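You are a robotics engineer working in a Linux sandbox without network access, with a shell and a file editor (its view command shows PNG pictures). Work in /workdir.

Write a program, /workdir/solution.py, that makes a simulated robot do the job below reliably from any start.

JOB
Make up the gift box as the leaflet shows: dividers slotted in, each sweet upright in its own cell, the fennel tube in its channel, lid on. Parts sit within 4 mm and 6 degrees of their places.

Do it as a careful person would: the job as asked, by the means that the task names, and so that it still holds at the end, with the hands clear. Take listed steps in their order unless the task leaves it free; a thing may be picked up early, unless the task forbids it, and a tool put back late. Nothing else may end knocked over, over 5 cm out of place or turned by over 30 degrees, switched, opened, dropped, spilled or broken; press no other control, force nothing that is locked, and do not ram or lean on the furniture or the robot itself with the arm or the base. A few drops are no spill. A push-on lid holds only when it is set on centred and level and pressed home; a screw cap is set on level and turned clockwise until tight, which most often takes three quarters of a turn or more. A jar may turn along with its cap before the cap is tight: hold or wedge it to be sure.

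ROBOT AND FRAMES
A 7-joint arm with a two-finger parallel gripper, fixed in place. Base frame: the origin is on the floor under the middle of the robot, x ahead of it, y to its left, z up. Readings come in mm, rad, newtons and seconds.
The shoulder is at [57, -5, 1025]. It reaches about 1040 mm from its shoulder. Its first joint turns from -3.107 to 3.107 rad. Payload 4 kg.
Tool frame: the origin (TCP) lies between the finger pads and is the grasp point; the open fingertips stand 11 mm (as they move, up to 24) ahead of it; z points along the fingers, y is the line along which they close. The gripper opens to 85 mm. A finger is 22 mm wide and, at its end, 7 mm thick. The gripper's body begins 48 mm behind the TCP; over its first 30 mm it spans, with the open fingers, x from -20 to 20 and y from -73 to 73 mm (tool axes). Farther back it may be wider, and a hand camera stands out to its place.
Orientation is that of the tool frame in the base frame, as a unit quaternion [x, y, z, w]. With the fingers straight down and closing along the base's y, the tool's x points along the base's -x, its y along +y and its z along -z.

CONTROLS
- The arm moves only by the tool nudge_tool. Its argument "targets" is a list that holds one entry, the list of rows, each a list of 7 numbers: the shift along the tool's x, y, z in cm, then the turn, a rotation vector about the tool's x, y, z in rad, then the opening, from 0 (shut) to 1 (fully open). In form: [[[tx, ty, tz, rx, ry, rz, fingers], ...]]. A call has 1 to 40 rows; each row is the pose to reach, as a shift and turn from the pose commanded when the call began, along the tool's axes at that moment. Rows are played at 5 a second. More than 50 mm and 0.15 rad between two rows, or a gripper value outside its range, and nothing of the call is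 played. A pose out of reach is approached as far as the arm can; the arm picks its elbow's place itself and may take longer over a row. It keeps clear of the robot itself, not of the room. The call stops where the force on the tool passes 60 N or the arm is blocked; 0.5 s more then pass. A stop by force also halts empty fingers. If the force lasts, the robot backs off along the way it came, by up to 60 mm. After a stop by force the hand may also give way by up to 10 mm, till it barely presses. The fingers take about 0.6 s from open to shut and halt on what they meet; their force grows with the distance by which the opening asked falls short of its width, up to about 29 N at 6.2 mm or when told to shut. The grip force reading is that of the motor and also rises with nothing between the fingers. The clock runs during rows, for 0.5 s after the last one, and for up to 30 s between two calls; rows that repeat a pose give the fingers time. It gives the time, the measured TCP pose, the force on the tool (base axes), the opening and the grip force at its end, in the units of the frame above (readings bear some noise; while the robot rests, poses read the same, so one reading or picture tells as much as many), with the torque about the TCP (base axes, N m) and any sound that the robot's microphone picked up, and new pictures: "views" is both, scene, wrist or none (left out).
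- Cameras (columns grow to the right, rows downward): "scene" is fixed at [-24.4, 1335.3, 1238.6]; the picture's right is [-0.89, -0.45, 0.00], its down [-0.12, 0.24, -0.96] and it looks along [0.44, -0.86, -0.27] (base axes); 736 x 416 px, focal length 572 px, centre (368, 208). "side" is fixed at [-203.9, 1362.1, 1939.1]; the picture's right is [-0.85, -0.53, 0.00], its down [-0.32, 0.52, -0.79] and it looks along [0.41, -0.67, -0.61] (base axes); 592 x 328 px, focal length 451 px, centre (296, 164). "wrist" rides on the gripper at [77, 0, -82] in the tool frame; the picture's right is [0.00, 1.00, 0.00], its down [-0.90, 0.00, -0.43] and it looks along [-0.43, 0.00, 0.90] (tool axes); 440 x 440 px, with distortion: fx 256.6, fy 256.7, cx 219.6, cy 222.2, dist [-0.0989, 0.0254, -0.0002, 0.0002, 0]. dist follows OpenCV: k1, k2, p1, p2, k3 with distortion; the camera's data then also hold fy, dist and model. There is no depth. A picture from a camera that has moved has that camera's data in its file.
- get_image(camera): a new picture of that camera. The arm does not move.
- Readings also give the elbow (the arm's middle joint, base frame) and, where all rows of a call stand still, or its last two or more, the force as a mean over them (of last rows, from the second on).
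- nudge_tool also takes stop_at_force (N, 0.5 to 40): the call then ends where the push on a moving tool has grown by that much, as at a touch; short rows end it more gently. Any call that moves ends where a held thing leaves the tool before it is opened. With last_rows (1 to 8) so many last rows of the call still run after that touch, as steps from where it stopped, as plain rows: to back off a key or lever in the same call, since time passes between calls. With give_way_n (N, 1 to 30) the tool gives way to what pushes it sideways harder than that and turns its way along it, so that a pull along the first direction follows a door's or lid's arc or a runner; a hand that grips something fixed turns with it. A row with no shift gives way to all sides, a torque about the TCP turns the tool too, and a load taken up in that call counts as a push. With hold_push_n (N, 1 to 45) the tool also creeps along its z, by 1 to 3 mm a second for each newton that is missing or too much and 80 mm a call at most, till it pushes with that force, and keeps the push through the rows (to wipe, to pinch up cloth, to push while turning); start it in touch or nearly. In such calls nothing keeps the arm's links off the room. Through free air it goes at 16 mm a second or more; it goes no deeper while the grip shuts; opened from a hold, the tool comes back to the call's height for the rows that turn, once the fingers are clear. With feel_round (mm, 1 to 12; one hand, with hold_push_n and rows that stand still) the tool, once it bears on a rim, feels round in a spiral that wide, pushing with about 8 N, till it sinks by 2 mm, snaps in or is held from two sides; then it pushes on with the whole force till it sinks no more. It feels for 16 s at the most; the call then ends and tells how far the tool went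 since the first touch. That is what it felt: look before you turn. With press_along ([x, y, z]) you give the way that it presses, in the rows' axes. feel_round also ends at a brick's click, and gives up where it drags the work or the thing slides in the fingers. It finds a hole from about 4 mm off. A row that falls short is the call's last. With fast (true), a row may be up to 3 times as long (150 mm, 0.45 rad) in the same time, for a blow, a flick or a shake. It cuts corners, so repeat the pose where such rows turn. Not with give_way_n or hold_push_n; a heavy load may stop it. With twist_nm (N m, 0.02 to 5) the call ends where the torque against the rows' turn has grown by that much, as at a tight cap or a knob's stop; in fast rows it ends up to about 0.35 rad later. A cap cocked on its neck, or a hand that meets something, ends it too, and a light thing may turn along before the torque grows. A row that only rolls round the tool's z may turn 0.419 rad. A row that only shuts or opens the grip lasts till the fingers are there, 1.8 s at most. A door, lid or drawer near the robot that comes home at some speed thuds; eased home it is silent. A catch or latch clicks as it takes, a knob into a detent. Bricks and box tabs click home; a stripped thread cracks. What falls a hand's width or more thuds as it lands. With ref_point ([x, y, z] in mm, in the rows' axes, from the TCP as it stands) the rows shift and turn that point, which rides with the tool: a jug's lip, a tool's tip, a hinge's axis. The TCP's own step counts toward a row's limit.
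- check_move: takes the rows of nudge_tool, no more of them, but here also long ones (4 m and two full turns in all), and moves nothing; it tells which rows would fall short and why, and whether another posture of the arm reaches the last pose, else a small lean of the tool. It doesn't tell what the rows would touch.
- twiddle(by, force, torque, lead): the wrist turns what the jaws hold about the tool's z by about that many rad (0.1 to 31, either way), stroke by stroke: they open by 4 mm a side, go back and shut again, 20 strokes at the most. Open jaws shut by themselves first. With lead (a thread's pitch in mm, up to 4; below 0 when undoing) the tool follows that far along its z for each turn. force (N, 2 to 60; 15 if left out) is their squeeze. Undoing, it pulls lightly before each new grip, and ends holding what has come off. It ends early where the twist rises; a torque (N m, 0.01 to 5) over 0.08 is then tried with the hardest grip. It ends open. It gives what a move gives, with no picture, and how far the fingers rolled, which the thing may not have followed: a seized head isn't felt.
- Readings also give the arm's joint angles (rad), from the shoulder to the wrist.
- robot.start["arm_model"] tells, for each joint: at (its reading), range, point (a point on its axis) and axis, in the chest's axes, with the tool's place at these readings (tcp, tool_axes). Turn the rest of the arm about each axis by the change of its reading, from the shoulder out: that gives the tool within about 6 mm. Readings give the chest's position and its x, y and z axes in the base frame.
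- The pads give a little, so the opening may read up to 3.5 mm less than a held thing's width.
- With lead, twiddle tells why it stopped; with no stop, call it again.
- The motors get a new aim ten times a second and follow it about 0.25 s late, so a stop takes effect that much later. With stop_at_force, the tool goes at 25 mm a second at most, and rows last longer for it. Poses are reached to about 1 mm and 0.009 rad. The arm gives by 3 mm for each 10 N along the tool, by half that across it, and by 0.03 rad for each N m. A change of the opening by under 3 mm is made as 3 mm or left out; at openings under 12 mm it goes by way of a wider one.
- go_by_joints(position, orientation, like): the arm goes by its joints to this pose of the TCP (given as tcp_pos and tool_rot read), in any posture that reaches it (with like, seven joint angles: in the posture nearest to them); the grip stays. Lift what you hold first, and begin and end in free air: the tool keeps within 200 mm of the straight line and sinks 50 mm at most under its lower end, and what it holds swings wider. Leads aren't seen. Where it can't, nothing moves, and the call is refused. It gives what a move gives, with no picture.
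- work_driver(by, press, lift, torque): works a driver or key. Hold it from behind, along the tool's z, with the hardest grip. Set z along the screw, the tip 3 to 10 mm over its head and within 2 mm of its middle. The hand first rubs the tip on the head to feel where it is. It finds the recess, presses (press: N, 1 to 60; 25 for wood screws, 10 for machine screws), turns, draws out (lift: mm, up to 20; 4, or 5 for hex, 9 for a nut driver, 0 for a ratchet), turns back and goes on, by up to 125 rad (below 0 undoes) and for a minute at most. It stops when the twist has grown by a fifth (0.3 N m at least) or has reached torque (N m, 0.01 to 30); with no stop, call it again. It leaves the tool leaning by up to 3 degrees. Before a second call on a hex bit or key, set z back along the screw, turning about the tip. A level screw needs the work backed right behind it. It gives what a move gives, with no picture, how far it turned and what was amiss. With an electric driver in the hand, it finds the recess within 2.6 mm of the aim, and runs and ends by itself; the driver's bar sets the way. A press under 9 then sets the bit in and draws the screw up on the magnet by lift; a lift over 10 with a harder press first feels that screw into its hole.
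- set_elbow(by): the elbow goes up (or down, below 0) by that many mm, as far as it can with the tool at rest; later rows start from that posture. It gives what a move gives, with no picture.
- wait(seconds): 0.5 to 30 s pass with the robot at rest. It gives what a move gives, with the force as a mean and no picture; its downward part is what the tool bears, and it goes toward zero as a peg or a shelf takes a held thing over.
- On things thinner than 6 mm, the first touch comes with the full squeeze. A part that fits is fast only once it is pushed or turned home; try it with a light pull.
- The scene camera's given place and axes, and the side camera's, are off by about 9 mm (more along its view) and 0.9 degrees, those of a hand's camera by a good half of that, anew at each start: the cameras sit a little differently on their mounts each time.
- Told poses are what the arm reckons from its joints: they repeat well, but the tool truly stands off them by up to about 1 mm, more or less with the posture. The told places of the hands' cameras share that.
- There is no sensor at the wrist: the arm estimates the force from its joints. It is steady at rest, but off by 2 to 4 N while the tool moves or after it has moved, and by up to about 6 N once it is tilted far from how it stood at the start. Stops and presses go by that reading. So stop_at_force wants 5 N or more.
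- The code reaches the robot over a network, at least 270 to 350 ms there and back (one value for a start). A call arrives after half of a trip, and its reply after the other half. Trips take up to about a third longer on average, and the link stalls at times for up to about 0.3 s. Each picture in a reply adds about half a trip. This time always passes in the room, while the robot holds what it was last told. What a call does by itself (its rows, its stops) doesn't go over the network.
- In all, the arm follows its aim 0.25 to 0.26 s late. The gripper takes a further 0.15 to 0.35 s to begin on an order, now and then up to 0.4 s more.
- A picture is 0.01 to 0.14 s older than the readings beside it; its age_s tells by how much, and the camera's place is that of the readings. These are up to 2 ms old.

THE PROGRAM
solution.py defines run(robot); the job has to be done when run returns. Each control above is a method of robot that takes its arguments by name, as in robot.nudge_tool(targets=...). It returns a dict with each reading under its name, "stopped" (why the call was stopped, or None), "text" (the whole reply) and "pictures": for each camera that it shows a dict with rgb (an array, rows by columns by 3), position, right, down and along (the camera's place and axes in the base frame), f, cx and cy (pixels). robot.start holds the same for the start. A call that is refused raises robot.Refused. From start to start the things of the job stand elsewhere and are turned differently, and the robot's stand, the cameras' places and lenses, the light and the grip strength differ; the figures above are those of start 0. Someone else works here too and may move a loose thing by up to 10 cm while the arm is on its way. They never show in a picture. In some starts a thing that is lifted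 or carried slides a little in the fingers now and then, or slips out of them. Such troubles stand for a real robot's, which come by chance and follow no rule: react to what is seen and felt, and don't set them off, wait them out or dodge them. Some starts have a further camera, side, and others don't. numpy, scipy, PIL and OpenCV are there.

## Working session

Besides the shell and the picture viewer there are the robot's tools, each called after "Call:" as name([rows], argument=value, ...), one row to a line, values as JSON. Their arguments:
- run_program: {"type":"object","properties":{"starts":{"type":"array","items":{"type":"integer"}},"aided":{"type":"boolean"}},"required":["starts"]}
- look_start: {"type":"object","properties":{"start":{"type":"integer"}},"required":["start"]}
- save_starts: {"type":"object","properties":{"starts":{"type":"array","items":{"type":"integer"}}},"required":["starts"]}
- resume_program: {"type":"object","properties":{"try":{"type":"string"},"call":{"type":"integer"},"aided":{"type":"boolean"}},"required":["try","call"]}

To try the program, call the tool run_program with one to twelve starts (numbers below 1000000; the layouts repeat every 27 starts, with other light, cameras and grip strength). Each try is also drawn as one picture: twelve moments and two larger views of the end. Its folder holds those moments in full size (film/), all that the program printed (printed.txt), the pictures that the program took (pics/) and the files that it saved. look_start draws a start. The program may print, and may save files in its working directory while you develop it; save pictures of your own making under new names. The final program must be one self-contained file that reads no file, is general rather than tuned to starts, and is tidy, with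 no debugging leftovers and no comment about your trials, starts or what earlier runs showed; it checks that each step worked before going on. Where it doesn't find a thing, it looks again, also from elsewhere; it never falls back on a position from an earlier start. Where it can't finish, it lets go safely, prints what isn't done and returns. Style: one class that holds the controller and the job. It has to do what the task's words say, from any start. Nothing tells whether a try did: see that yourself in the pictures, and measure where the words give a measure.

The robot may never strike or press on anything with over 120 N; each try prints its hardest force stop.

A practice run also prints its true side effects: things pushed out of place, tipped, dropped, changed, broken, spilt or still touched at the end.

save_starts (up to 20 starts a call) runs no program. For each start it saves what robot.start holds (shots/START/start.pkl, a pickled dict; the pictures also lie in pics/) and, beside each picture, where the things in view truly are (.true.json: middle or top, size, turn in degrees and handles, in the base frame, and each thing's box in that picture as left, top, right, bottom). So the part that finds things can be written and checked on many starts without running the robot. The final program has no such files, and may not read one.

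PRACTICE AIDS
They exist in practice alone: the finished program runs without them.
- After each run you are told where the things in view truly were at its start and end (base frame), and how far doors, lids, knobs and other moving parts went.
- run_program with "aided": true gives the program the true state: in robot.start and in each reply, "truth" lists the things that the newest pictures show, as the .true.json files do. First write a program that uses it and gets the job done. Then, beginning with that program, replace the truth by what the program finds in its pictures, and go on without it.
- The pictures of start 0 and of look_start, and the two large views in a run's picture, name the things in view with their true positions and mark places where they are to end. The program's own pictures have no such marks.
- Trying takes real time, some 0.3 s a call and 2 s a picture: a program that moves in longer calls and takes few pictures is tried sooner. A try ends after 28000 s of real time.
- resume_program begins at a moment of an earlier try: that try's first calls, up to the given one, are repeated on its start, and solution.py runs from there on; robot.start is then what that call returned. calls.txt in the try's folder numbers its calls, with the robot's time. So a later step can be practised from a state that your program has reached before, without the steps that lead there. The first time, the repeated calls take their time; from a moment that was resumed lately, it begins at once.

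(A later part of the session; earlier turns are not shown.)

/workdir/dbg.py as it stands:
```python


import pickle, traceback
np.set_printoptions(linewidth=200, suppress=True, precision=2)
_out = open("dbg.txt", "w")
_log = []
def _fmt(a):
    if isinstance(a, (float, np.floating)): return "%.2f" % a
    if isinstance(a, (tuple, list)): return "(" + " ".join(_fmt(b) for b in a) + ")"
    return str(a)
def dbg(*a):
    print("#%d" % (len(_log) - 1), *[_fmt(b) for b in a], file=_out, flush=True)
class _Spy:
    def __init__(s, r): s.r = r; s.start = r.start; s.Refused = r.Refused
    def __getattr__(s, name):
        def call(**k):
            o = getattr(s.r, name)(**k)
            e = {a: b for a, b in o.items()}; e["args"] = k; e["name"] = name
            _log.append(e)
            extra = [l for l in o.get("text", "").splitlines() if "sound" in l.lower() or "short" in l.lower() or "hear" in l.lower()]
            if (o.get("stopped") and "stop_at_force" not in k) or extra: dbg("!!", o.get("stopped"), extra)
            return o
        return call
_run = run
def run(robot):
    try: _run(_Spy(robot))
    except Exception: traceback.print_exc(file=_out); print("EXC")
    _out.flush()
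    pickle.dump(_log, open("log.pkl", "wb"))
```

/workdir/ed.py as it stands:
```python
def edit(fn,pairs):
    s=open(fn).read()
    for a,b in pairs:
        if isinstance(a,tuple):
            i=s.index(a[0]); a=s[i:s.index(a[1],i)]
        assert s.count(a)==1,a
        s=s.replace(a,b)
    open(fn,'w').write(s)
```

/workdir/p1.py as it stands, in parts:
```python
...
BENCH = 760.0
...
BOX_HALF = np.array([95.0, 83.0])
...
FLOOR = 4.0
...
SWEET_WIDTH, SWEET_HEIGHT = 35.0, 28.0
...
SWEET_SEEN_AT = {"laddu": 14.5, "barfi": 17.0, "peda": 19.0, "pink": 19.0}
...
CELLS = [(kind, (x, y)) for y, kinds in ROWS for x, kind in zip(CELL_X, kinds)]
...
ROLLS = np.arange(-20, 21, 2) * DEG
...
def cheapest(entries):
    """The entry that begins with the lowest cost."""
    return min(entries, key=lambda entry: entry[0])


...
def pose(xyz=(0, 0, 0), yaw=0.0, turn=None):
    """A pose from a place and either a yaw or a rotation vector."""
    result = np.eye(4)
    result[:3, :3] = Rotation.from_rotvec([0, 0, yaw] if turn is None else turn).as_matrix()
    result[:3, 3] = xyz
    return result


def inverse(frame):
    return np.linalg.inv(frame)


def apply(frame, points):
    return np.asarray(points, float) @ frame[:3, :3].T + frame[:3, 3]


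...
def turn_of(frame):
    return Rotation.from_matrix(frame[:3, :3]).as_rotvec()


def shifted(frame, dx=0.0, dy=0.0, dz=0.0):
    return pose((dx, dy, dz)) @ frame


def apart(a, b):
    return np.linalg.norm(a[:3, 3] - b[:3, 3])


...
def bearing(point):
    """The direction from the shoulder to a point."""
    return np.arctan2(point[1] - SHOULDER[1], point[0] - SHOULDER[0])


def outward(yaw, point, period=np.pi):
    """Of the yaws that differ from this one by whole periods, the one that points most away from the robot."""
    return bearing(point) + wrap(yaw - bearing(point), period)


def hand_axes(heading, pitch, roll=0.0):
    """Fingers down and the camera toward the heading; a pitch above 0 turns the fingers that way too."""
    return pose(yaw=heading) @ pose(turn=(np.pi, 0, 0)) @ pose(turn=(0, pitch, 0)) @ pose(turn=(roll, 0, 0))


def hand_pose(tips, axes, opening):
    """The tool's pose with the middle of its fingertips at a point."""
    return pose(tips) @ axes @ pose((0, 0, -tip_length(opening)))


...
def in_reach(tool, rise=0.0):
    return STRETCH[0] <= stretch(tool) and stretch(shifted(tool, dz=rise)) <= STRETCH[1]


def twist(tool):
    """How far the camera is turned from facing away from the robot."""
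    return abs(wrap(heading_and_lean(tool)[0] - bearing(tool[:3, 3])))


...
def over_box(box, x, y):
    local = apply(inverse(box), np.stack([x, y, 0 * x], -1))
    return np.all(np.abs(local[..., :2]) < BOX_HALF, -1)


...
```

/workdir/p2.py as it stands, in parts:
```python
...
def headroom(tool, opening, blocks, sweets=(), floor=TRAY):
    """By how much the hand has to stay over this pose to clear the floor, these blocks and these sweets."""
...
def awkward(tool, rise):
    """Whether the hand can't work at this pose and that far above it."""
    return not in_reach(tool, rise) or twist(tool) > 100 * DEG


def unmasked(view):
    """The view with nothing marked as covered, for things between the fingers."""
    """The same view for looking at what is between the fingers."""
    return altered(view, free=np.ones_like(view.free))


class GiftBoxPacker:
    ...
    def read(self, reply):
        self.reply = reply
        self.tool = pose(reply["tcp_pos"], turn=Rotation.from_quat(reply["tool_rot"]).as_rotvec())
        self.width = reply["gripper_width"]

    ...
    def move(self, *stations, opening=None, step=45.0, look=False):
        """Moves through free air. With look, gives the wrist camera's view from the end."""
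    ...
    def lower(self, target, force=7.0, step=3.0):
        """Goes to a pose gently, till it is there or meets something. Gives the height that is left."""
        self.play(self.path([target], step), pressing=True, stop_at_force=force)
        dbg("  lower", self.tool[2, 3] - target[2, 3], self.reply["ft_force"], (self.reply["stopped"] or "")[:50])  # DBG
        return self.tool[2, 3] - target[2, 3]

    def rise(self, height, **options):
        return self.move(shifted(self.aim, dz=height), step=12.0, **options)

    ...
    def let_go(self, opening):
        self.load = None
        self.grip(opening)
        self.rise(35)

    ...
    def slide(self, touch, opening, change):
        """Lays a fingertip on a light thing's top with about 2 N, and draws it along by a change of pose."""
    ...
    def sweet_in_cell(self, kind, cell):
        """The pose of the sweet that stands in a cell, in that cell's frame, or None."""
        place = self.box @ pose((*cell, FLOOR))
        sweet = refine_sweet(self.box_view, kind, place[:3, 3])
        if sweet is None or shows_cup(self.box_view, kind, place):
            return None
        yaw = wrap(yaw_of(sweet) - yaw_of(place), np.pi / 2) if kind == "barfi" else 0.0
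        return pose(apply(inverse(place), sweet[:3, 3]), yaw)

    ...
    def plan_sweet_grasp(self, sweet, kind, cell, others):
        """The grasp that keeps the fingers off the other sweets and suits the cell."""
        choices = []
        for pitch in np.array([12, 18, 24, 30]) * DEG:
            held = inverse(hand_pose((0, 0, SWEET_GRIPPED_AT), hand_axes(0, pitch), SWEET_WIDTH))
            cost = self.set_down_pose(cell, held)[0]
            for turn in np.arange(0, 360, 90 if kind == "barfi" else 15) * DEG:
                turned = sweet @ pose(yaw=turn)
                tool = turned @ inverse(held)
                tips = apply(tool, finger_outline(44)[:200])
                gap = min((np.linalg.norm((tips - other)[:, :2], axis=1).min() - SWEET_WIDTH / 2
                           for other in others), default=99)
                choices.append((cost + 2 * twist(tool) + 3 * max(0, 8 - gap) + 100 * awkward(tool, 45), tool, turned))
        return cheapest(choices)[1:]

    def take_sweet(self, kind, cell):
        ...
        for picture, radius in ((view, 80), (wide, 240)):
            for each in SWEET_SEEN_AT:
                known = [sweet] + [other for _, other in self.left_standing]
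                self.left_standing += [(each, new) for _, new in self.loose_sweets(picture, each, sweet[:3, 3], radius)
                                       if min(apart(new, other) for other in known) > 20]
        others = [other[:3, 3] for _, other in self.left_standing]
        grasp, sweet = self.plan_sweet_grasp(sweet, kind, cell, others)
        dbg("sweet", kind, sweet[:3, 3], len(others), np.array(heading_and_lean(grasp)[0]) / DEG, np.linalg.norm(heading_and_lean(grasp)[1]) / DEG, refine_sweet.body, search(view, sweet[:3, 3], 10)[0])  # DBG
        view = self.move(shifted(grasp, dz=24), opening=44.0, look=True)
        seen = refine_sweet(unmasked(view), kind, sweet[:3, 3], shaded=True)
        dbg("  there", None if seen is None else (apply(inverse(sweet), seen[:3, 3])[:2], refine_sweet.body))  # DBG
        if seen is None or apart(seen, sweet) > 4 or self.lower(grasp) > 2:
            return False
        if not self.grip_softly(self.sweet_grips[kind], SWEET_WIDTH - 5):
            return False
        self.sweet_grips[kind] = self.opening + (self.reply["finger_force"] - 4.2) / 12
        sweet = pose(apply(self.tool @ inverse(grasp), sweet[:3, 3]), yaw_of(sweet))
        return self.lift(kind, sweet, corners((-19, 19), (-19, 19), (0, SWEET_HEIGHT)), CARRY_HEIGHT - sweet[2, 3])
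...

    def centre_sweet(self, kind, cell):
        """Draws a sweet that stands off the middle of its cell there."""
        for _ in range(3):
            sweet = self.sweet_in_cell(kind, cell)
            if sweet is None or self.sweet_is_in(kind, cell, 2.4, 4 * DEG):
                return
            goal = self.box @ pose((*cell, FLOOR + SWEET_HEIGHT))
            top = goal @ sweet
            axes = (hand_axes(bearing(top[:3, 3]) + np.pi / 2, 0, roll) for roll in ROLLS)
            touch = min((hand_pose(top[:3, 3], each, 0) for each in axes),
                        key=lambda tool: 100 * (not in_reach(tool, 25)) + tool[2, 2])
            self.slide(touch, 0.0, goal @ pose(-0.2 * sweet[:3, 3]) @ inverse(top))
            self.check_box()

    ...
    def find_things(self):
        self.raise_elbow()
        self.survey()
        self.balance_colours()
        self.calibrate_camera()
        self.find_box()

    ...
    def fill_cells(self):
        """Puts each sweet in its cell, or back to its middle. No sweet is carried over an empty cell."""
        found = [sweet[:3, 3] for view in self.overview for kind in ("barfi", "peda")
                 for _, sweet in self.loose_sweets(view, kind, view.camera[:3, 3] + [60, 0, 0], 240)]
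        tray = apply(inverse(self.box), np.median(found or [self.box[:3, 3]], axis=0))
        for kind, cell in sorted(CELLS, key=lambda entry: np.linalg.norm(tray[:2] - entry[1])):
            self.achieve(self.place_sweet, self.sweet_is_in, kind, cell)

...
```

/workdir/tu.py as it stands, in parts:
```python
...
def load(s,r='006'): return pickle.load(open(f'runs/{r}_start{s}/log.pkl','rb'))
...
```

```bash
cd /workdir && sed -n 892,1144p p2.py; cat x.py | head -60; cat bx.sh b.sh
```

```text
    def tube_place(self):
        return self.box @ pose((0, CHANNEL_Y, FLOOR + TUBE_WIDTH / 2))

    def tube_offset(self):
        """How far along the channel the tube lies from its place, or None if it isn't in the channel."""
        place = self.tube_place()
        view = self.look_over(place[:3, 3], 200, outward(yaw_of(place), place[:3, 3]), back=20)
        for along in (0, -20, 20):
            tube = refine_tube(view, place @ pose((along, 0, 0)))
            offset = None if tube is None else apply(inverse(place), tube[:3, 3])
            dbg("  tube?", offset, getattr(refine_tube, "length", 0))  # DBG
            if offset is not None and abs(offset[0]) < 34 and abs(offset[1]) < 4:
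                return offset[0]
        return None

    def tube_is_in(self):
        offset = self.tube_offset()
        return offset is not None and abs(offset) < 3.7

    def tube_hand(self, tube, pitches, rise):
        """The most upright pose in reach for the hand on the tube, and its pitch."""
        choices = []
        for pitch, roll in product(pitches, ROLLS):
            axes = hand_axes(outward(yaw_of(tube), tube[:3, 3]), pitch, roll)
            tool = hand_pose(tube[:3, 3] + 4 * axes[:3, 2], axes, TUBE_WIDTH)
            choices.append((pitch + abs(roll) + 100 * (not in_reach(tool, rise)), tool, pitch))
        return cheapest(choices)[1:]

    def find_tube(self):
        def search(view, centre, radius):
            heights = (TRAY + TUBE_WIDTH / 2, BENCH + BOX_HEIGHT)
            return best_of(search_tube(view, centre, radius, z) for z in heights)

        return self.find("fennel tube", search, 0.55)[1]

    def carry_tube(self):
        tube = pose((*self.find_tube()[:2, 3], TRAY + TUBE_WIDTH / 2))
        view = self.look_over(tube[:3, 3], 175, pitch=15 * DEG, back=15)
        tube = refine_tube(view, search_tube(view, tube[:3, 3], 20)[1])
        if tube is None:
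            return
        self.homes.setdefault("fennel tube", tube)
        grasp, pitch = self.tube_hand(tube, np.arange(0, 25, 4) * DEG, 40)
        dbg("tube", tube[:3, 3], yaw_of(tube) / DEG, heading_and_lean(grasp)[1] / DEG)  # DBG
        seen = refine_tube(unmasked(self.move(shifted(grasp, dz=25), opening=25.0, look=True)), tube)
        dbg("  there", None if seen is None else apply(inverse(tube), seen[:3, 3]))  # DBG
        if seen is None or apart(seen, tube) > 4 or self.lower(grasp) > 2:
            return
        self.grip(TUBE_WIDTH - 2)
        if not self.lift("fennel tube", tube, TUBE_OUTLINE, CARRY_HEIGHT - TRAY):
            return
        # The tube is round, so the hand may lean otherwise at the channel than it did at the tray.
        tool = self.tube_hand(self.tube_place(), [pitch], 60)[0]
        facing = aligned(self.tube_place(), tool)
        self.load.held = inverse(tool) @ facing

        def release(held):
            tool = aligned(self.tube_place(), facing) @ inverse(held)
            return shifted(tool, dz=headroom(tool, TUBE_WIDTH + 5, self.box_blocks))

        view = self.hover(release, CARRY_HEIGHT, self.move)
        if view is None:
            return
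        expected = view.tool @ self.load.held
        seen = refine_tube(unmasked(view), expected)
        dbg("  held", None if seen is None else apply(inverse(expected), seen[:3, 3]), self.width, self.reply["finger_force"])  # DBG
        if seen is not None and apart(seen, expected) > 2:
            self.load.held = self.load.held @ pose((apply(inverse(expected), seen[:3, 3])[0], 0, 0))
            self.move(shifted(self.aim, *(release(self.load.held) - self.aim)[:2, 3]))
        if self.load and self.lower(release(self.load.held)) < 2:
            self.let_go(TUBE_WIDTH + 5)
        self.put_back()

    def rescue_tube(self):
        """Lays the tube back on the tray from wherever it has fallen."""
        guess = self.find_tube()
        tube = fit_tube(self.look_round(guess[:3, 3]), guess)[1]
        others = [sweet for _, sweet in self.boxed_sweets()]
        choices = []
        for along, pitch, roll in product(range(-44, 45, 4), np.array([12, 24]) * DEG, ROLLS[::5]):
            axes = hand_axes(outward(yaw_of(tube), tube[:3, 3]), pitch, roll)
            tool = hand_pose(apply(tube, (along, 0, 0)) + 3 * axes[:3, 2], axes, TUBE_WIDTH)
            over = room_to_grip(tool, TUBE_WIDTH + 6, TUBE_WIDTH - 4, self.box_blocks, others)
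            cost = 3 * over + abs(along) / 15 + 4 * (pitch + abs(roll)) + 100 * (not in_reach(tool, 50))
            choices.append((cost, shifted(tool, dz=over)))
        grasp = cheapest(choices)[1]
        dbg("  fallen tube", tube[:3, 3], yaw_of(tube) / DEG, tilt_of(tube) / DEG, min(choice[0] for choice in choices))  # DBG
        self.travel(shifted(grasp, dz=35), opening=TUBE_WIDTH + 6)
        self.lower(grasp, 5.0)
        self.grip(TUBE_WIDTH - 4)
        if self.lift("fennel tube", tube, TUBE_OUTLINE, 40):
            home = self.homes["fennel tube"]
            rests = (home @ pose((0, 0, 1), half) @ pose(turn=(roll, 0, 0)) @ inverse(self.load.held)
                     for half in (0, np.pi) for roll in 2 * ROLLS)
            self.load.rest = min(rests, key=lambda tool: 100 * awkward(tool, 45) + twist(tool) + 10 * tool[2, 2])
            self.last_seen["fennel tube"] = home[:3, 3]
            self.put_back()

    def centre_tube(self):
        """Draws the tube along the channel in strokes: one fingertip's edge takes it by the step at its cap."""
        for _ in range(TRIES):
            offset = self.tube_offset()
            if offset is None or abs(offset) < 2.5:
                return
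            way = -np.sign(offset) * self.box[:3, 0]
            top = apply(self.box, (offset, CHANNEL_Y, FLOOR + TUBE_WIDTH)) + 30 * way
            axes = pose(turn=3 * DEG * np.cross((0, 0, 1), way)) @ hand_axes(outward(yaw_of(self.box), top), 0)
            self.slide(hand_pose(top + 11 * self.box[:3, 1], axes, 15), 15.0, pose((abs(offset) + 14) * way))
            self.check_box()

    def lay_tube(self):
        if "fennel tube" in self.homes and self.tube_offset() is not None:
            self.centre_tube()
            return
        if self.lifted and self.lifted.name == "fennel tube":
            self.rescue_tube()
            self.check_box()
        self.carry_tube()
        self.check_box()

    # ------------------------------------------------------------ the lid

    def lid_pose(self, place, held):
        """The tool's pose with the held lid at a place, either way round."""
        return min((place @ pose(yaw=half) @ inverse(held) for half in (0, np.pi)), key=twist)

    def lid_place(self):
        return self.box @ pose((0, 0, LID_ON))

    def lid_is_on(self):
        place = self.lid_place()
        fit = refine_lid(self.look_at_box(self.box), place)
        dbg("  lid?", fit and (apply(inverse(place), fit.pose[:3, 3]), turn_of(inverse(place) @ fit.pose) / DEG, len(fit.hits)))  # DBG
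        return fit is not None and apart(fit.pose, place) < 3.5 and tilt_of(fit.pose) < 1.5 * DEG

    def see_lid(self):
        """The pose of the middle of the lid's top, on its board or wherever it has fallen; or None."""
        def search(view, centre, radius):
            heights = BOARD + LID_HEIGHT + np.array([0, 14, 27] if "lid" in self.homes else [0])
            return best_of(search_lid(view, centre, radius, z) for z in heights)

        lid = self.find("lid", search, 0.55)[1]
        view = self.look_over(lid[:3, 3], 250, back=35)
        fit = refine_lid(view, search(view, lid[:3, 3], 20)[1], 10.0, (10, 10, 12, 0.2, 0.2, 0.1))
        return fit and fit.pose

    def take_lid(self):
        """Lifts the lid by its bow. The load's frame is the middle of its top."""
        lid = self.see_lid()
        if lid is None:
            return False
        home = self.homes.setdefault("lid", lid)
        dbg("lid", lid[:3, 3], turn_of(lid) / DEG)  # DBG
        choices = []
        for pitch, turn in product(np.arange(10, 42, 2) * DEG, np.arange(0, 360, 10) * DEG):
            held = inverse(hand_pose((0, 0, 2 + 11 * np.sin(pitch)), hand_axes(turn, pitch), 32))
            tools = (lid @ inverse(held), self.lid_pose(self.lid_place(), held), self.lid_pose(home, held))
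            cost = 4 * pitch + twist(tools[0]) + twist(tools[1]) + 100 * sum(awkward(tool, 45) for tool in tools)
            choices.append((cost, tools[0]))
        grasp = cheapest(choices)[1]
        fit = refine_lid(self.travel(shifted(grasp, dz=30), opening=55.0, look=True), lid)
        dbg("  there", fit and (apply(inverse(lid), fit.pose[:3, 3]), len(fit.hits)))  # DBG
        if fit is None or apart(fit.pose, lid) > 4 or self.lower(grasp) > 2:
            return False
        self.grip(0.0)
        if not self.lift("lid", lid, np.zeros((1, 3)), 50):
            return False
        self.load.rest = self.lid_pose(home, self.load.held)
        return True

    def seat_lid(self):
        for _ in range(2):
            view = self.travel(shifted(self.lid_pose(self.lid_place(), self.load.held), dz=25), step=25.0, look=True)
            if not self.load:
                return
            fit = refine_lid(view, view.tool @ self.load.held)
            dbg("  held", fit and ((inverse(view.tool @ self.load.held) @ fit.pose)[:3, 3], turn_of(inverse(view.tool @ self.load.held) @ fit.pose) / DEG, len(fit.hits)), self.width)  # DBG
            if fit is not None:
                self.load.held = inverse(view.tool) @ fit.pose
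        offsets = [self.box[:3, :2] @ shift for shift in ((0, 0), (1.5, 1.5), (-1.5, -1.5), (1.5, -1.5), (-1.5, 1.5))]
        if self.feel_home(self.lid_pose(self.lid_place(), self.load.held), 22, 15, offsets):
            self.last_seen["lid"] = self.box[:3, 3]
            self.let_go(50.0)

    def close_lid(self):
        """Puts the lid on. One that lies askew on the box, or won't go on, first goes back to its board."""
        if self.take_lid() and apart(self.load.origin, self.box) > 240:
            self.seat_lid()
        if self.load:
            self.last_seen["lid"] = self.homes["lid"][:3, 3]
            self.put_back()
            if apart(pose(self.last_seen["lid"]), self.box) > 240:
                self.check_box()
                self.fill_cells()

    # ------------------------------------------------------------ the steps

    def achieve(self, attempt, is_done, *which):
        for _ in range(TRIES + 1):
            attempt(*which)
            if is_done(*which):
                return
        raise RuntimeError("several tries failed")

    def find_things(self):
        self.raise_elbow()
        self.survey()
        self.balance_colours()
        self.calibrate_camera()
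        self.find_box()

    def slot_dividers(self):
        self.find_rack()
        for number in range(len(DIVIDERS)):
            self.achieve(self.slot_divider, self.divider_is_in, number)

    def fill_cells(self):
        """Puts each sweet in its cell, or back to its middle. No sweet is carried over an empty cell."""
        found = [sweet[:3, 3] for view in self.overview for kind in ("barfi", "peda")
                 for _, sweet in self.loose_sweets(view, kind, view.camera[:3, 3] + [60, 0, 0], 240)]
        tray = apply(inverse(self.box), np.median(found or [self.box[:3, 3]], axis=0))
        for kind, cell in sorted(CELLS, key=lambda entry: np.linalg.norm(tray[:2] - entry[1])):
            self.achieve(self.place_sweet, self.sweet_is_in, kind, cell)

    def run(self):
        steps = [("finding the box", self.find_things),
                 ("slotting in the dividers", self.slot_dividers),
                 ("putting the sweets in their cells", self.fill_cells),
                 ("laying the fennel tube in its channel", lambda: self.achieve(self.lay_tube, self.tube_is_in)),
                 ("checking the sweets once more", self.fill_cells),
                 ("putting the lid on", lambda: self.achieve(self.close_lid, self.lid_is_on))]
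        for number, (_, step) in enumerate(steps):
            try:
                step()
            except (RuntimeError, self.robot.Refused) as trouble:
                traceback.print_exc(file=_out)  # DBG
                print(f"Stopped: {trouble}. Not done: {'; '.join(name for name, _ in steps[number:])}.")
                self.withdraw()
                return
        print("The gift box is made up.")

    def withdraw(self):
        """Sets down what is held and takes the hand clear."""
        try:
            self.put_back()
            self.rise(max(20.0, TRAVEL_HEIGHT - self.aim[2, 3]))
        except (RuntimeError, self.robot.Refused) as trouble:
            print(f"The hand could not be taken clear: {trouble}.")


def run(robot):
    GiftBoxPacker(robot).run()

SEED = 1
def drop_on(p, stations, rng, step=25.0, share=None):
    poses = p.path(stations, step)
    k = int(round((rng.uniform(-0.1, 1.1) if share is None else share) * len(poses)))
    poses = (poses + poses[-1:] * 12)[:k + 4] if k > 0 else [p.aim] * 3; poses += poses[-1:] * 3
    wide = min(85, p.width + 14)
    rows = [[*(inverse(p.aim) @ e)[:3, 3] / 10, *turn_of(inverse(p.aim) @ e), (wide if i >= k - 1 else p.opening) / 85] for i, e in enumerate(poses)]
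    p.read(p.robot.nudge_tool(targets=[np.array(rows).tolist()], views="none"))
    p.last_seen[p.load.name] = p.load.last_at = (p.tool @ p.load.held)[:3, 3]
    dbg("DROP", p.load.name, k, p.load.last_at)
    p.aim = p.tool; p.load = None; p.opening = wide
    p.rise(25)

class Clumsy(GiftBoxPacker):
    tube = []
    lid = [0.0, 0.45, 0.7, 0.9]
    def hover(self, place, bottom, go):
        if self.load and self.load.name == "fennel tube" and self.tube:
            goal = place(self.load.held)
            lowest = apply(goal @ self.load.held, self.load.outline)[:, 2].min()
            drop_on(self, [shifted(goal, dz=bottom - lowest)], None, share=self.tube.pop(0))
            return None
        return super().hover(place, bottom, go)
    def seat_lid(self):
        if self.lid:
            goal = shifted(self.lid_pose(self.lid_place(), self.load.held), dz=25)
            return drop_on(self, [shifted(e, dz=max(0, TRAVEL_HEIGHT - e[2, 3])) for e in (self.aim, goal)] + [goal], None, share=self.lid.pop(0))
        super().seat_lid()
    def achieve(self, attempt, is_done, *which):
        for _ in range(9):
            attempt(*which)
            if is_done(*which): return
        raise RuntimeError("several tries failed")

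def run(robot):
    p = Clumsy(robot)
    p.find_things()
    p.served = {cell for _, cell in CELLS}
    p.homes["fennel tube"] = pose()
    p.achieve(p.lay_tube, p.tube_is_in)
    p.fill_cells()
    p.achieve(p.close_lid, p.lid_is_on)
#!/bin/bash
cd /workdir; cat p1.py p1b.py p2.py x.py dbg.py > solution.py; python3 -c "import ast;ast.parse(open('solution.py').read())"
#!/bin/bash
cd /workdir
if [ "$1" = final ]; then cat p1.py p1b.py p2.py | grep -v '# DBG$' > solution.py; else cat p1.py p1b.py p2.py dbg.py > solution.py; fi
python3 -c "import ast;ast.parse(open('solution.py').read())"
```

```bash
cd /workdir && sed -n 1,110p p1.py; ls v | head -40; ls runs/046_start1008/film
```

```text
"""Make up the gift box as the leaflet shows: dividers, sweets, fennel tube, lid.

Lengths are in mm and angles in rad. A pose is a 4 x 4 matrix in the base frame.
The box's frame has its origin in the middle of its underside, x along its long
side and y toward the channel.
"""
from functools import lru_cache
from itertools import product
from types import SimpleNamespace

import cv2
import numpy as np
from scipy.ndimage import gaussian_filter1d, minimum_filter1d
from scipy.optimize import least_squares
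from scipy.spatial.transform import Rotation

DEG = np.pi / 180

# The workplace and the parts.
BENCH = 760.0
BOARD = BENCH + 8
TRAY = BENCH + 4
BOX_HALF = np.array([95.0, 83.0])
BOX_HEIGHT = 35.0
CARD = 3.0
CARD_TINT = np.array([1.17, 1.0, 0.745])
CHANNEL_WALL_Y = 59.5
CHANNEL_Y = 70.5
DIVIDER_HEIGHT = 20.0
FLOOR = 4.0
GRID_TOP = FLOOR + DIVIDER_HEIGHT
LONG, SHORT = 182.0, 136.0
NOTCHES = {LONG: (-46, 0, 46), SHORT: (-23, 23)}
RACK_ROWS = (50, 25, 0, -25, -50)
BOARD_SIDE, BOARD_END = 100.0, -65.0
BESIDE_BOARD = 17.0
SWEET_WIDTH, SWEET_HEIGHT = 35.0, 28.0
SWEET_GRIPPED_AT = 9.5
SWEET_SEEN_AT = {"laddu": 14.5, "barfi": 17.0, "peda": 19.0, "pink": 19.0}
TUBE_LENGTH, TUBE_WIDTH, TUBE_CAP = 116.0, 15.5, 15.0
TUBE_OUTLINE = np.array(list(product((-1, 1), repeat=3))) * [TUBE_LENGTH, TUBE_WIDTH, TUBE_WIDTH] / 2
LID_HALF = np.array([99.5, 87.5])
LID_HEIGHT = 18.3
LID_ON = BOX_HEIGHT + 2.5
RIBBON_HALF = 8.0

# The leaflet: where the dividers go (length, x, y, yaw) and the rows of sweets, from the channel on.
DIVIDERS = ((LONG, 0, 12, 0), (LONG, 0, -34, 0),
            (SHORT, -46, -11, 90 * DEG), (SHORT, 0, -11, 90 * DEG), (SHORT, 46, -11, 90 * DEG))
CELL_X = (-69, -23, 23, 69)
ROWS = ((35, ("laddu", "barfi", "peda", "pink")),
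        (-11, ("pink", "laddu", "barfi", "peda")),
        (-57, ("peda", "pink", "laddu", "barfi")))
CELLS = [(kind, (x, y)) for y, kinds in ROWS for x, kind in zip(CELL_X, kinds)]

# The arm and the hand.
SHOULDER = np.array([60.0, 0.0, 1025.0])
WRIST_TO_TCP = 310.0
STRETCH = (250.0, 716.0)
UPRIGHT_POSTURE = [0.0, 0.2, 0.0, 1.5, 0.0, 1.4, 0.0]
CAMERA_IN_TOOL = np.array([77.0, 0.0, -82.0])
FULL_OPENING = 85.0
TRAVEL_HEIGHT = BENCH + 110
CARRY_HEIGHT = BENCH + BOX_HEIGHT + 8
SURVEY_SPOTS = ((540, 170), (540, -110), (540, 470))
SEARCH_SHIFTS = ((0, 0, 0), (0, -110, 0), (0, 110, 0), (-100, 0, 0), (100, 0, 0))
CASTS = np.array([(1, 1, 1), (1.12, 1, 0.92), (0.88, 1, 1.08)])
ROLLS = np.arange(-20, 21, 2) * DEG
FALLEN_PITCHES = np.array([-20, -10, 0, 12, 24]) * DEG
RIGHTING_PITCHES = np.array([12, 25, 35, 45, 55, 63]) * DEG
SWEET_SCORE = 0.68
BROAD_PATCH = np.ones((45, 45), np.uint8)
TRIES = 4


# ---------------------------------------------------------------- geometry

def best_of(entries):
    """The entry that begins with the highest score."""
    return max(entries, key=lambda entry: entry[0])


def cheapest(entries):
    """The entry that begins with the lowest cost."""
    return min(entries, key=lambda entry: entry[0])


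def wrap(angle, period=2 * np.pi):
    return (angle + period / 2) % period - period / 2


def pose(xyz=(0, 0, 0), yaw=0.0, turn=None):
    """A pose from a place and either a yaw or a rotation vector."""
    result = np.eye(4)
    result[:3, :3] = Rotation.from_rotvec([0, 0, yaw] if turn is None else turn).as_matrix()
    result[:3, 3] = xyz
    return result


def inverse(frame):
    return np.linalg.inv(frame)


def apply(frame, points):
    return np.asarray(points, float) @ frame[:3, :3].T + frame[:3, 3]


def yaw_of(frame):
    return np.arctan2(frame[1, 0], frame[0, 0])

a.png
b.png
d2.png
d4.png
00_0s.png
01_33s.png
02_91s.png
03_118s.png
04_169s.png
05_218s.png
06_319s.png
07_398s.png
08_550s.png
09_683s.png
10_890s.png
11_979s.png
```

```bash
cd /workdir && ls runs | head -5; ls runs/001*/pics | head -30; ls *.png 2>/dev/null
```

```text
003_start0
004_start6
005_start6
006_start1
006_start10ls: cannot access 'runs/001*/pics': No such file or directory
```

```bash
cd /workdir && ls . | head -80 | tr '\n' ' '; echo; ls runs/003_start0 runs/003_start0/pics | head -40 | tr '\n' ' '; python3 -c "
import cv2
im=cv2.imread('runs/046_start1008/film/00_0s.png'); print(im.shape)
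im=cv2.imread('runs/046_start1008/film/02_91s.png')
h,w=im.shape[:2]
c=im[int(h*0.12):int(h*0.62),int(w*0.53):int(w*0.93)]
cv2.imwrite('v/b.png',cv2.resize(c,None,fx=4,fy=4,interpolation=cv2.INTER_CUBIC))"
```

```text
an.py b.sh bx.sh cal.py dbg.py dbg.txt dev.py dr.py ds.py dv.py dv.sh ed.py ev.py ev2.py he_004_start6.npy light.npy main.py mont.py mounts.pkl p1.py p1_old.py p1_v3.py p1b.py p1b_v2.py p2.py p2_draft.py p2_old.py p2_v2.py p2_v3.py pics runs shots sm.sh solution.py start0 sweets.pkl t.py t10.py t11.py t12.py t13.py t14.py t15.py t16.py t17.py t18.py t19.py t2.py t20.py t21.py t22.py t23.py t24.py t25.py t26.py t27.py t28.py t29.py t3.py t30.py t4.py t5.py t6.py t7.py t8.py t9.py tu.py v wide.pkl x.py x_div.py x_sweets.py x_tube.py 
runs/003_start0: calls.txt film film.png log.pkl pics printed.txt solution.py  runs/003_start0/pics: 000_scene.json 000_scene.png 000_side.json 000_side.png 000_wrist.json 000_wrist.png 001_wrist.json 001_wrist.png 002_wrist.json 002_wrist.png 004_wrist.json 004_wrist.png 005_wrist.json 005_wrist.png 006_wrist.json 006_wrist.png 008_wrist.json 008_wrist.png 009_wrist.json 009_wrist.png 010_wrist.json 010_wrist.png 013_wrist.json 013_wrist.png 014_wrist.json 014_wrist.png 017_wrist.json 017_wrist.png 018_wrist.json 018_wrist.png (400, 640, 3)
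```

View /workdir/v/b.png

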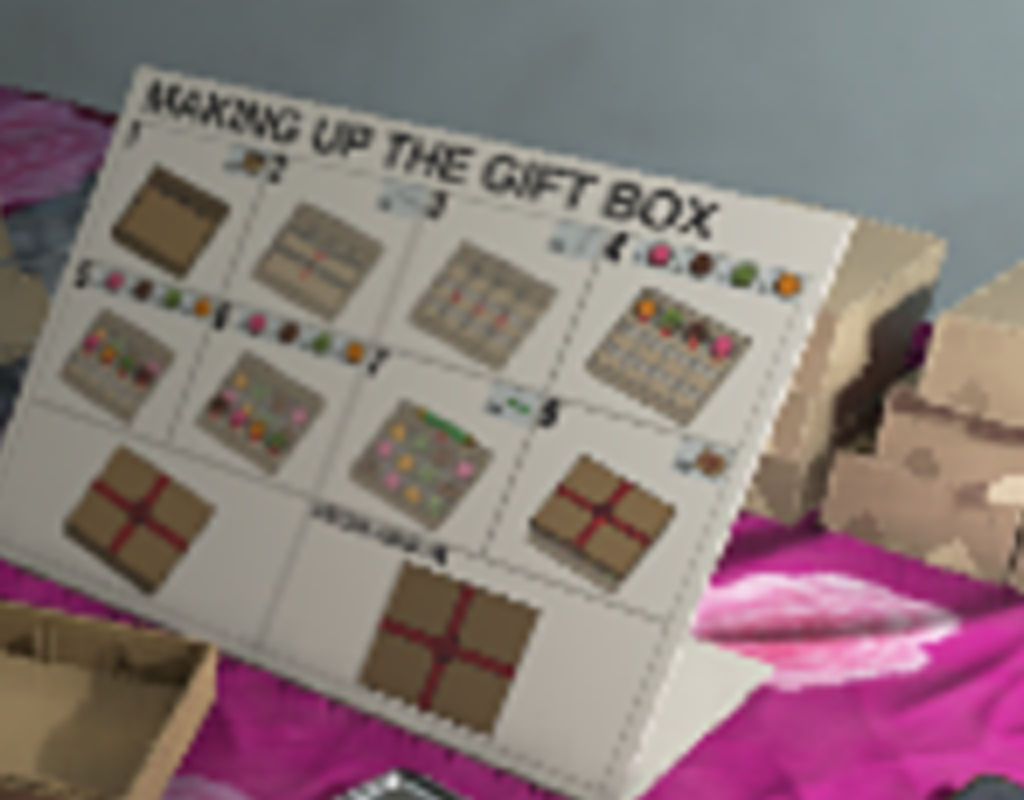

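```bash
cd /workdir && cp p2.py p2_v4.py && cp p1.py p1_v4.py && cat > e1.py <<'EOF'
from ed import edit
edit('p2.py', [
('''    """The view with nothing marked as covered, for things between the fingers."""
    """The same view for looking at what is between the fingers."""
''', '''    """The view with nothing marked as covered, for things between the fingers."""
'''),
('''        """The grasp that keeps the fingers off the other sweets and suits the cell."""
''', '''        """The grasp that keeps the fingers off the box and the other sweets, and suits the cell."""
'''),
('''                choices.append((cost + 2 * twist(tool) + 3 * max(0, 8 - gap) + 100 * awkward(tool, 45), tool, turned))
        return cheapest(choices)[1:]
''', '''                unfit = awkward(tool, 45) + 3 * self.box_bars(tool)
                choices.append((cost + 2 * twist(tool) + 3 * max(0, 8 - gap) + 100 * unfit, tool, turned))
        return cheapest(choices)[1:]

    def box_bars(self, grasp):
        """Whether the box is in the way of the hand at a loose sweet."""
        return apart(grasp, self.box) < 220 and headroom(grasp, 44, self.box_blocks, floor=BENCH - 5) > 1
'''),
('''        view = self.move(shifted(grasp, dz=24), opening=44.0, look=True)
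''', '''        if self.box_bars(grasp) or awkward(grasp, 45) and apart(sweet, self.box) < 150:
            at = apply(inverse(self.box), sweet[:3, 3])[:2]
            away = self.box[:3, :2] @ (at - np.clip(at, -BOX_HALF, BOX_HALF))
            self.draw_sweet(sweet, pose(22 * away / np.linalg.norm(away)))
            return False
        view = self.move(shifted(grasp, dz=24), opening=44.0, look=True)
'''),
('''    def centre_sweet(self, kind, cell):
''', '''    def draw_sweet(self, sweet, change):
        """Moves a standing sweet by a change of pose, with a fingertip on its top."""
        top = apply(sweet, (0, 0, SWEET_HEIGHT))
        touches = (hand_pose(top, hand_axes(bearing(top) + np.pi / 2, 0, roll), 0) for roll in ROLLS)
        self.slide(min(touches, key=lambda tool: 100 * (not in_reach(tool, 25)) + tool[2, 2]), 0.0, change)

    def centre_sweet(self, kind, cell):
'''),
('''            goal = self.box @ pose((*cell, FLOOR + SWEET_HEIGHT))
            top = goal @ sweet
            axes = (hand_axes(bearing(top[:3, 3]) + np.pi / 2, 0, roll) for roll in ROLLS)
            touch = min((hand_pose(top[:3, 3], each, 0) for each in axes),
                        key=lambda tool: 100 * (not in_reach(tool, 25)) + tool[2, 2])
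            self.slide(touch, 0.0, goal @ pose(-0.2 * sweet[:3, 3]) @ inverse(top))
''', '''            place = self.box @ pose((*cell, FLOOR))
            self.draw_sweet(place @ sweet, place @ pose(-0.2 * sweet[:3, 3]) @ inverse(place @ sweet))
'''),
('''        """Puts each sweet in its cell, or back to its middle. No sweet is carried over an empty cell."""
''', '''        """Puts each sweet in its cell, or back to its middle: in the leaflet's rows, each from the tray's side on."""
'''),
('''sorted(CELLS, key=lambda entry: np.linalg.norm(tray[:2] - entry[1])):''',
 '''sorted(CELLS, key=lambda entry: (-entry[1][1], np.linalg.norm(tray[:2] - entry[1]))):'''),
])
EOF
python3 e1.py; cat x_sweets.py; grep -h "LOST" runs/04[1-6]*/dbg.txt runs/03*/dbg.txt | awk '{print $3}' | sort | uniq -c; grep -n "def over_box" -A5 p1.py; grep -n "def in_reach" -A12 p1.py;  grep -n "def twist" -A8 p1.py
```

```text
def drop_at(p, goal, step=25.0):
    """Carries toward the goal and beyond, opening so that the load leaves about there."""
    d = (goal - p.aim)[:3, 3]; d[2] = 0; d /= np.linalg.norm(d)
    start = pose(-3 * step * d) @ goal
    p.move(start, step=step)
    if not p.load: return
    poses = [pose(k * step * d) @ start for k in range(1, 5)]
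    poses += poses[-1:] * 3
    rows = [[*(inverse(p.aim) @ e)[:3, 3] / 10, *turn_of(inverse(p.aim) @ e), (p.opening + (12 if k >= 1 else 0)) / 85] for k, e in enumerate(poses)]
    p.read(p.robot.nudge_tool(targets=[np.array(rows).tolist()], views="none"))
    p.load.last_at = (p.tool @ p.load.held)[:3, 3]
    p.aim = p.tool; p.load = None; p.opening += 12
    dbg("DROP", goal[:3, 3], p.tool[:3, 3], (p.reply["stopped"] or "")[:40])
    p.rise(25)

class Clumsy(GiftBoxPacker):
    dropped = set()
    def hover(self, place, bottom, go):
        if self.load and self.load.name in SWEET_SEEN_AT:
            goal = place(self.load.held); cell = apply(inverse(self.box), (goal @ self.load.held)[:3, 3])
            key = tuple(np.round(cell[:2] / 23).astype(int))
            if key not in self.dropped:
                self.dropped.add(key)
                rng = np.random.default_rng(int(abs(goal[0, 3]) * 10))
                goal = shifted(goal, dz=self.aim[2, 3] - goal[2, 3])
                d = (self.aim - goal)[:3, 3]; d /= np.linalg.norm(d)
                inside = [k for k in range(0, 300, 2) if over_box(self.box, *((goal @ self.load.held)[:2, 3] + k * d[:2]))]
                drop_at(self, pose(d * rng.uniform(-30, max(inside) - 45)) @ goal)
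                return None
        return super().hover(place, bottom, go)

def run(robot):
    p = Clumsy(robot)
    p.survey(); p.calibrate_camera(); p.check_box()
    dbg([p.divider_is_in(*d) for d in DIVIDERS])
    for kind, cell in p.cells_in_order() * 2:
        dbg("CELL", kind, cell)
        p.achieve(p.sweet_is_in, p.place_sweet, kind, cell)
     75 divider
      1 peda
404:def over_box(box, x, y):
405-    local = apply(inverse(box), np.stack([x, y, 0 * x], -1))
406-    return np.all(np.abs(local[..., :2]) < BOX_HALF, -1)
407-
408-
409-def box_outline(view, box):
180:def in_reach(tool, rise=0.0):
181-    return STRETCH[0] <= stretch(tool) and stretch(shifted(tool, dz=rise)) <= STRETCH[1]
182-
183-
184-def twist(tool):
185-    """How far the camera is turned from facing away from the robot."""
186-    return abs(wrap(heading_and_lean(tool)[0] - bearing(tool[:3, 3])))
187-
188-
189-def eye_pose(point, height, heading, pitch, back=0.0):
190-    """A tool pose in reach with the camera that high over a point, and that far back from it."""
191-    eye = np.add(point, [0, 0, height]) - back * pose(yaw=heading)[:3, 0]
192-    for _ in range(60):
184:def twist(tool):
185-    """How far the camera is turned from facing away from the robot."""
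186-    return abs(wrap(heading_and_lean(tool)[0] - bearing(tool[:3, 3])))
187-
188-
189-def eye_pose(point, height, heading, pitch, back=0.0):
190-    """A tool pose in reach with the camera that high over a point, and that far back from it."""
191-    eye = np.add(point, [0, 0, height]) - back * pose(yaw=heading)[:3, 0]
192-    for _ in range(60):
```

```bash
cd /workdir && cat > e2.py <<'EOF'
from ed import edit
edit('p2.py', [
('''                unfit = awkward(tool, 45) + 3 * self.box_bars(tool)
                choices.append((cost + 2 * twist(tool) + 3 * max(0, 8 - gap) + 100 * unfit, tool, turned))
''', '''                unfit = 100 * awkward(tool, 45) + 50 * self.box_bars(tool)
                choices.append((cost + 2 * twist(tool) + 3 * max(0, 8 - gap) + unfit, tool, turned))
'''),
('''        if self.box_bars(grasp) or awkward(grasp, 45) and apart(sweet, self.box) < 150:
''', '''        if self.box_bars(grasp):
'''),
])
EOF
python3 e2.py; cp x.py x_lid.py; cat > x.py <<'EOF'

def drop_at(p, goal, step=25.0):
    """Carries toward the goal and beyond, opening so that the load leaves about there."""
    d = (goal - p.aim)[:3, 3]; d[2] = 0; d /= np.linalg.norm(d)
    start = pose(-3 * step * d) @ goal
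    p.move(start, step=step)
    if not p.load: return
    poses = [pose(k * step * d) @ start for k in range(1, 5)]
    poses += poses[-1:] * 3
    rows = [[*(inverse(p.aim) @ e)[:3, 3] / 10, *turn_of(inverse(p.aim) @ e), (p.opening + (12 if k >= 1 else 0)) / 85] for k, e in enumerate(poses)]
    p.read(p.robot.nudge_tool(targets=[np.array(rows).tolist()], views="none"))
    p.last_seen[p.load.name] = p.load.last_at = (p.tool @ p.load.held)[:3, 3]
    p.aim = p.tool; p.load = None; p.opening += 12
    dbg("DROP", goal[:3, 3], p.tool[:3, 3], (p.reply["stopped"] or "")[:40])
    p.rise(25)

class Clumsy(GiftBoxPacker):
    dropped = set()
    walls = {"barfi": 2, "peda": 1}
    def hover(self, place, bottom, go):
        if self.load and self.load.name in SWEET_SEEN_AT:
            goal = place(self.load.held); cell = apply(inverse(self.box), (goal @ self.load.held)[:3, 3])
            key = tuple(np.round(cell[:2] / 23).astype(int))
            if key not in self.dropped:
                self.dropped.add(key)
                rng = np.random.default_rng(int(abs(goal[0, 3]) * 10))
                if self.walls.get(self.load.name):
                    self.walls[self.load.name] -= 1
                    spots = [(s * 95, u, s, 0) for s in (-1, 1) for u in (-50, 0, 50)] + [(u, s * 83, 0, s) for s in (-1, 1) for u in (-60, 0, 60)]
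                    x, y, nx, ny = min(spots, key=lambda s: np.linalg.norm(apply(self.box, (s[0], s[1], 0))[:2] - (self.box[:2, 3] + [-70, -70])))
                    n = self.box[:3, :2] @ (nx, ny)
                    at = apply(self.box, (x, y, 0)) + 42 * n
                    tool = pose(at + [0, 0, 0.5], outward(np.arctan2(n[1], n[0]) + 0.6, at, np.pi / 2)) @ inverse(self.load.held)
                    self.move(shifted(tool, dz=43), step=25.0); self.lower(tool)
                    self.let_go(39.0)
                    self.draw_sweet(pose(at), pose(-23 * n))
                    dbg("WALL", at)
                    self.lifted.last_at = self.last_seen[self.lifted.name] = at
                    return None
                goal = shifted(goal, dz=self.aim[2, 3] - goal[2, 3])
                d = (self.aim - goal)[:3, 3]; d /= np.linalg.norm(d)
                inside = [k for k in range(0, 300, 2) if over_box(self.box, *((goal @ self.load.held)[:2, 3] + k * d[:2]))]
                drop_at(self, pose(d * rng.uniform(-30, max(inside) - 45)) @ goal)
                return None
        return super().hover(place, bottom, go)

def run(robot):
    p = Clumsy(robot)
    p.find_things()
    try:
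        p.fill_cells()
    except RuntimeError:
        traceback.print_exc(file=_out)
EOF
./bx.sh; for s in 1008 2025 2048; do grep -n "find \(laddu\|pink\|peda\|barfi\)" runs/046_start$s/dbg.txt | head -1; done
```

```text
73:#113 find laddu 0.96 [ 605.48 -111.26] 0.00
59:#86 find pink 1.00 [691.63 -28.63] 0.00
66:#89 find pink 1.00 [704.98 -17.98] 0.00
```

```bash
cd /workdir && sed -n 70,73p runs/046_start1008/dbg.txt; sed -n 56,59p runs/046_start2025/dbg.txt; sed -n 63,66p runs/046_start2048/dbg.txt; cat dbg.py | head -40
```

```text
#107   lower -0.20 (0.90 1.30 0.70) 
#109   lower 7.00 (-0.10 1.40 2.30) stopped in row 16: the force on the tool changed b
#112   box ([718.6   73.49 760.12] 113.33 122)
#113 find laddu 0.96 [ 605.48 -111.26] 0.00
#80   lower -0.00 (-0.60 0.90 0.10) 
#82   lower 6.90 (-0.40 1.40 1.90) stopped in row 16: the force on the tool changed b
#85   box ([680.4  167.51 759.84] -128.05 116)
#86 find pink 1.00 [691.63 -28.63] 0.00
#83   lower 0.10 (0.60 0.70 -0.20) 
#85   lower 6.90 (-2.70 0.60 9.60) 
#88   box ([689.35 240.67 759.87] -110.80 101)
#89 find pink 1.00 [704.98 -17.98] 0.00


import pickle, traceback
np.set_printoptions(linewidth=200, suppress=True, precision=2)
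_out = open("dbg.txt", "w")
_log = []
def _fmt(a):
    if isinstance(a, (float, np.floating)): return "%.2f" % a
    if isinstance(a, (tuple, list)): return "(" + " ".join(_fmt(b) for b in a) + ")"
    return str(a)
def dbg(*a):
    print("#%d" % (len(_log) - 1), *[_fmt(b) for b in a], file=_out, flush=True)
class _Spy:
    def __init__(s, r): s.r = r; s.start = r.start; s.Refused = r.Refused
    def __getattr__(s, name):
        def call(**k):
            o = getattr(s.r, name)(**k)
            e = {a: b for a, b in o.items()}; e["args"] = k; e["name"] = name
            _log.append(e)
            extra = [l for l in o.get("text", "").splitlines() if "sound" in l.lower() or "short" in l.lower() or "hear" in l.lower()]
            if (o.get("stopped") and "stop_at_force" not in k) or extra: dbg("!!", o.get("stopped"), extra)
            return o
        return call
_run = run
def run(robot):
    try: _run(_Spy(robot))
    except Exception: traceback.print_exc(file=_out); print("EXC")
    _out.flush()
    pickle.dump(_log, open("log.pkl", "wb"))
```

Call:
resume_program(try="046_start2025", call=85, aided=true)

```text
start 2025: the program ran to its end; ended at 2170 s after 718 calls; force stops 0; side effects: none; picture: runs/047_start2025/film.png
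truly, at the start (base frame, mm): open gift box middle [680.0, 167.0, 777.0], turned -128.0 degrees; long divider middle [605.0, 422.0, 778.0], turned 0.0 degrees; long divider middle [605.0, 397.0, 778.0], turned 0.0 degrees; short divider middle [605.0, 372.0, 778.0], turned 0.0 degrees; short divider middle [605.0, 347.0, 778.0], turned 0.0 degrees; short divider middle [605.0, 322.0, 778.0], turned 0.0 degrees; gift box lid middle [649.0, 563.0, 786.0], turned 175.0 degrees; orange laddu middle [541.0, -57.0, 778.0], turned -80.0 degrees; orange laddu middle [552.0, -120.0, 778.0], turned -80.0 degrees; orange laddu middle [565.0, -203.0, 778.0], turned 177.0 degrees; pistachio barfi middle [592.0, -47.0, 778.0], turned -80.0 degrees; pistachio barfi middle [603.0, -110.0, 778.0], turned -80.0 degrees; pistachio barfi middle [615.0, -173.0, 778.0], turned -80.0 degrees; brown peda middle [643.0, -38.0, 778.0], turned -80.0 degrees; brown peda middle [654.0, -101.0, 778.0], turned -80.0 degrees; brown peda middle [666.0, -164.0, 778.0], turned -80.0 degrees
truly, at the end (base frame, mm): open gift box middle [681.0, 167.0, 777.0], turned -128.0 degrees; long divider middle [690.0, 160.0, 774.0], turned 52.0 degrees; long divider middle [655.0, 188.0, 774.0], turned 52.0 degrees; short divider middle [701.0, 211.0, 774.0], turned -38.0 degrees; short divider middle [672.0, 174.0, 774.0], turned -38.0 degrees; short divider middle [644.0, 138.0, 774.0], turned -38.0 degrees; gift box lid middle [649.0, 565.0, 786.0], turned 175.0 degrees; orange laddu middle [752.0, 201.0, 778.0], turned -26.0 degrees; orange laddu middle [685.0, 194.0, 778.0], turned -18.0 degrees; orange laddu middle [562.0, -203.0, 778.0], turned 160.0 degrees; pistachio barfi middle [658.0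, 157.0, 778.0], turned -128.0 degrees; pistachio barfi middle [596.0, 143.0, 781.0], turned -51.0 degrees; pistachio barfi middle [724.0, 164.0, 778.0], turned -34.0 degrees; brown peda middle [696.0, 128.0, 778.0], turned -76.0 degrees; brown peda middle [652.0, -105.0, 778.0], turned 24.0 degrees; brown peda middle [629.0, 121.0, 778.0], turned -12.0 degrees
```

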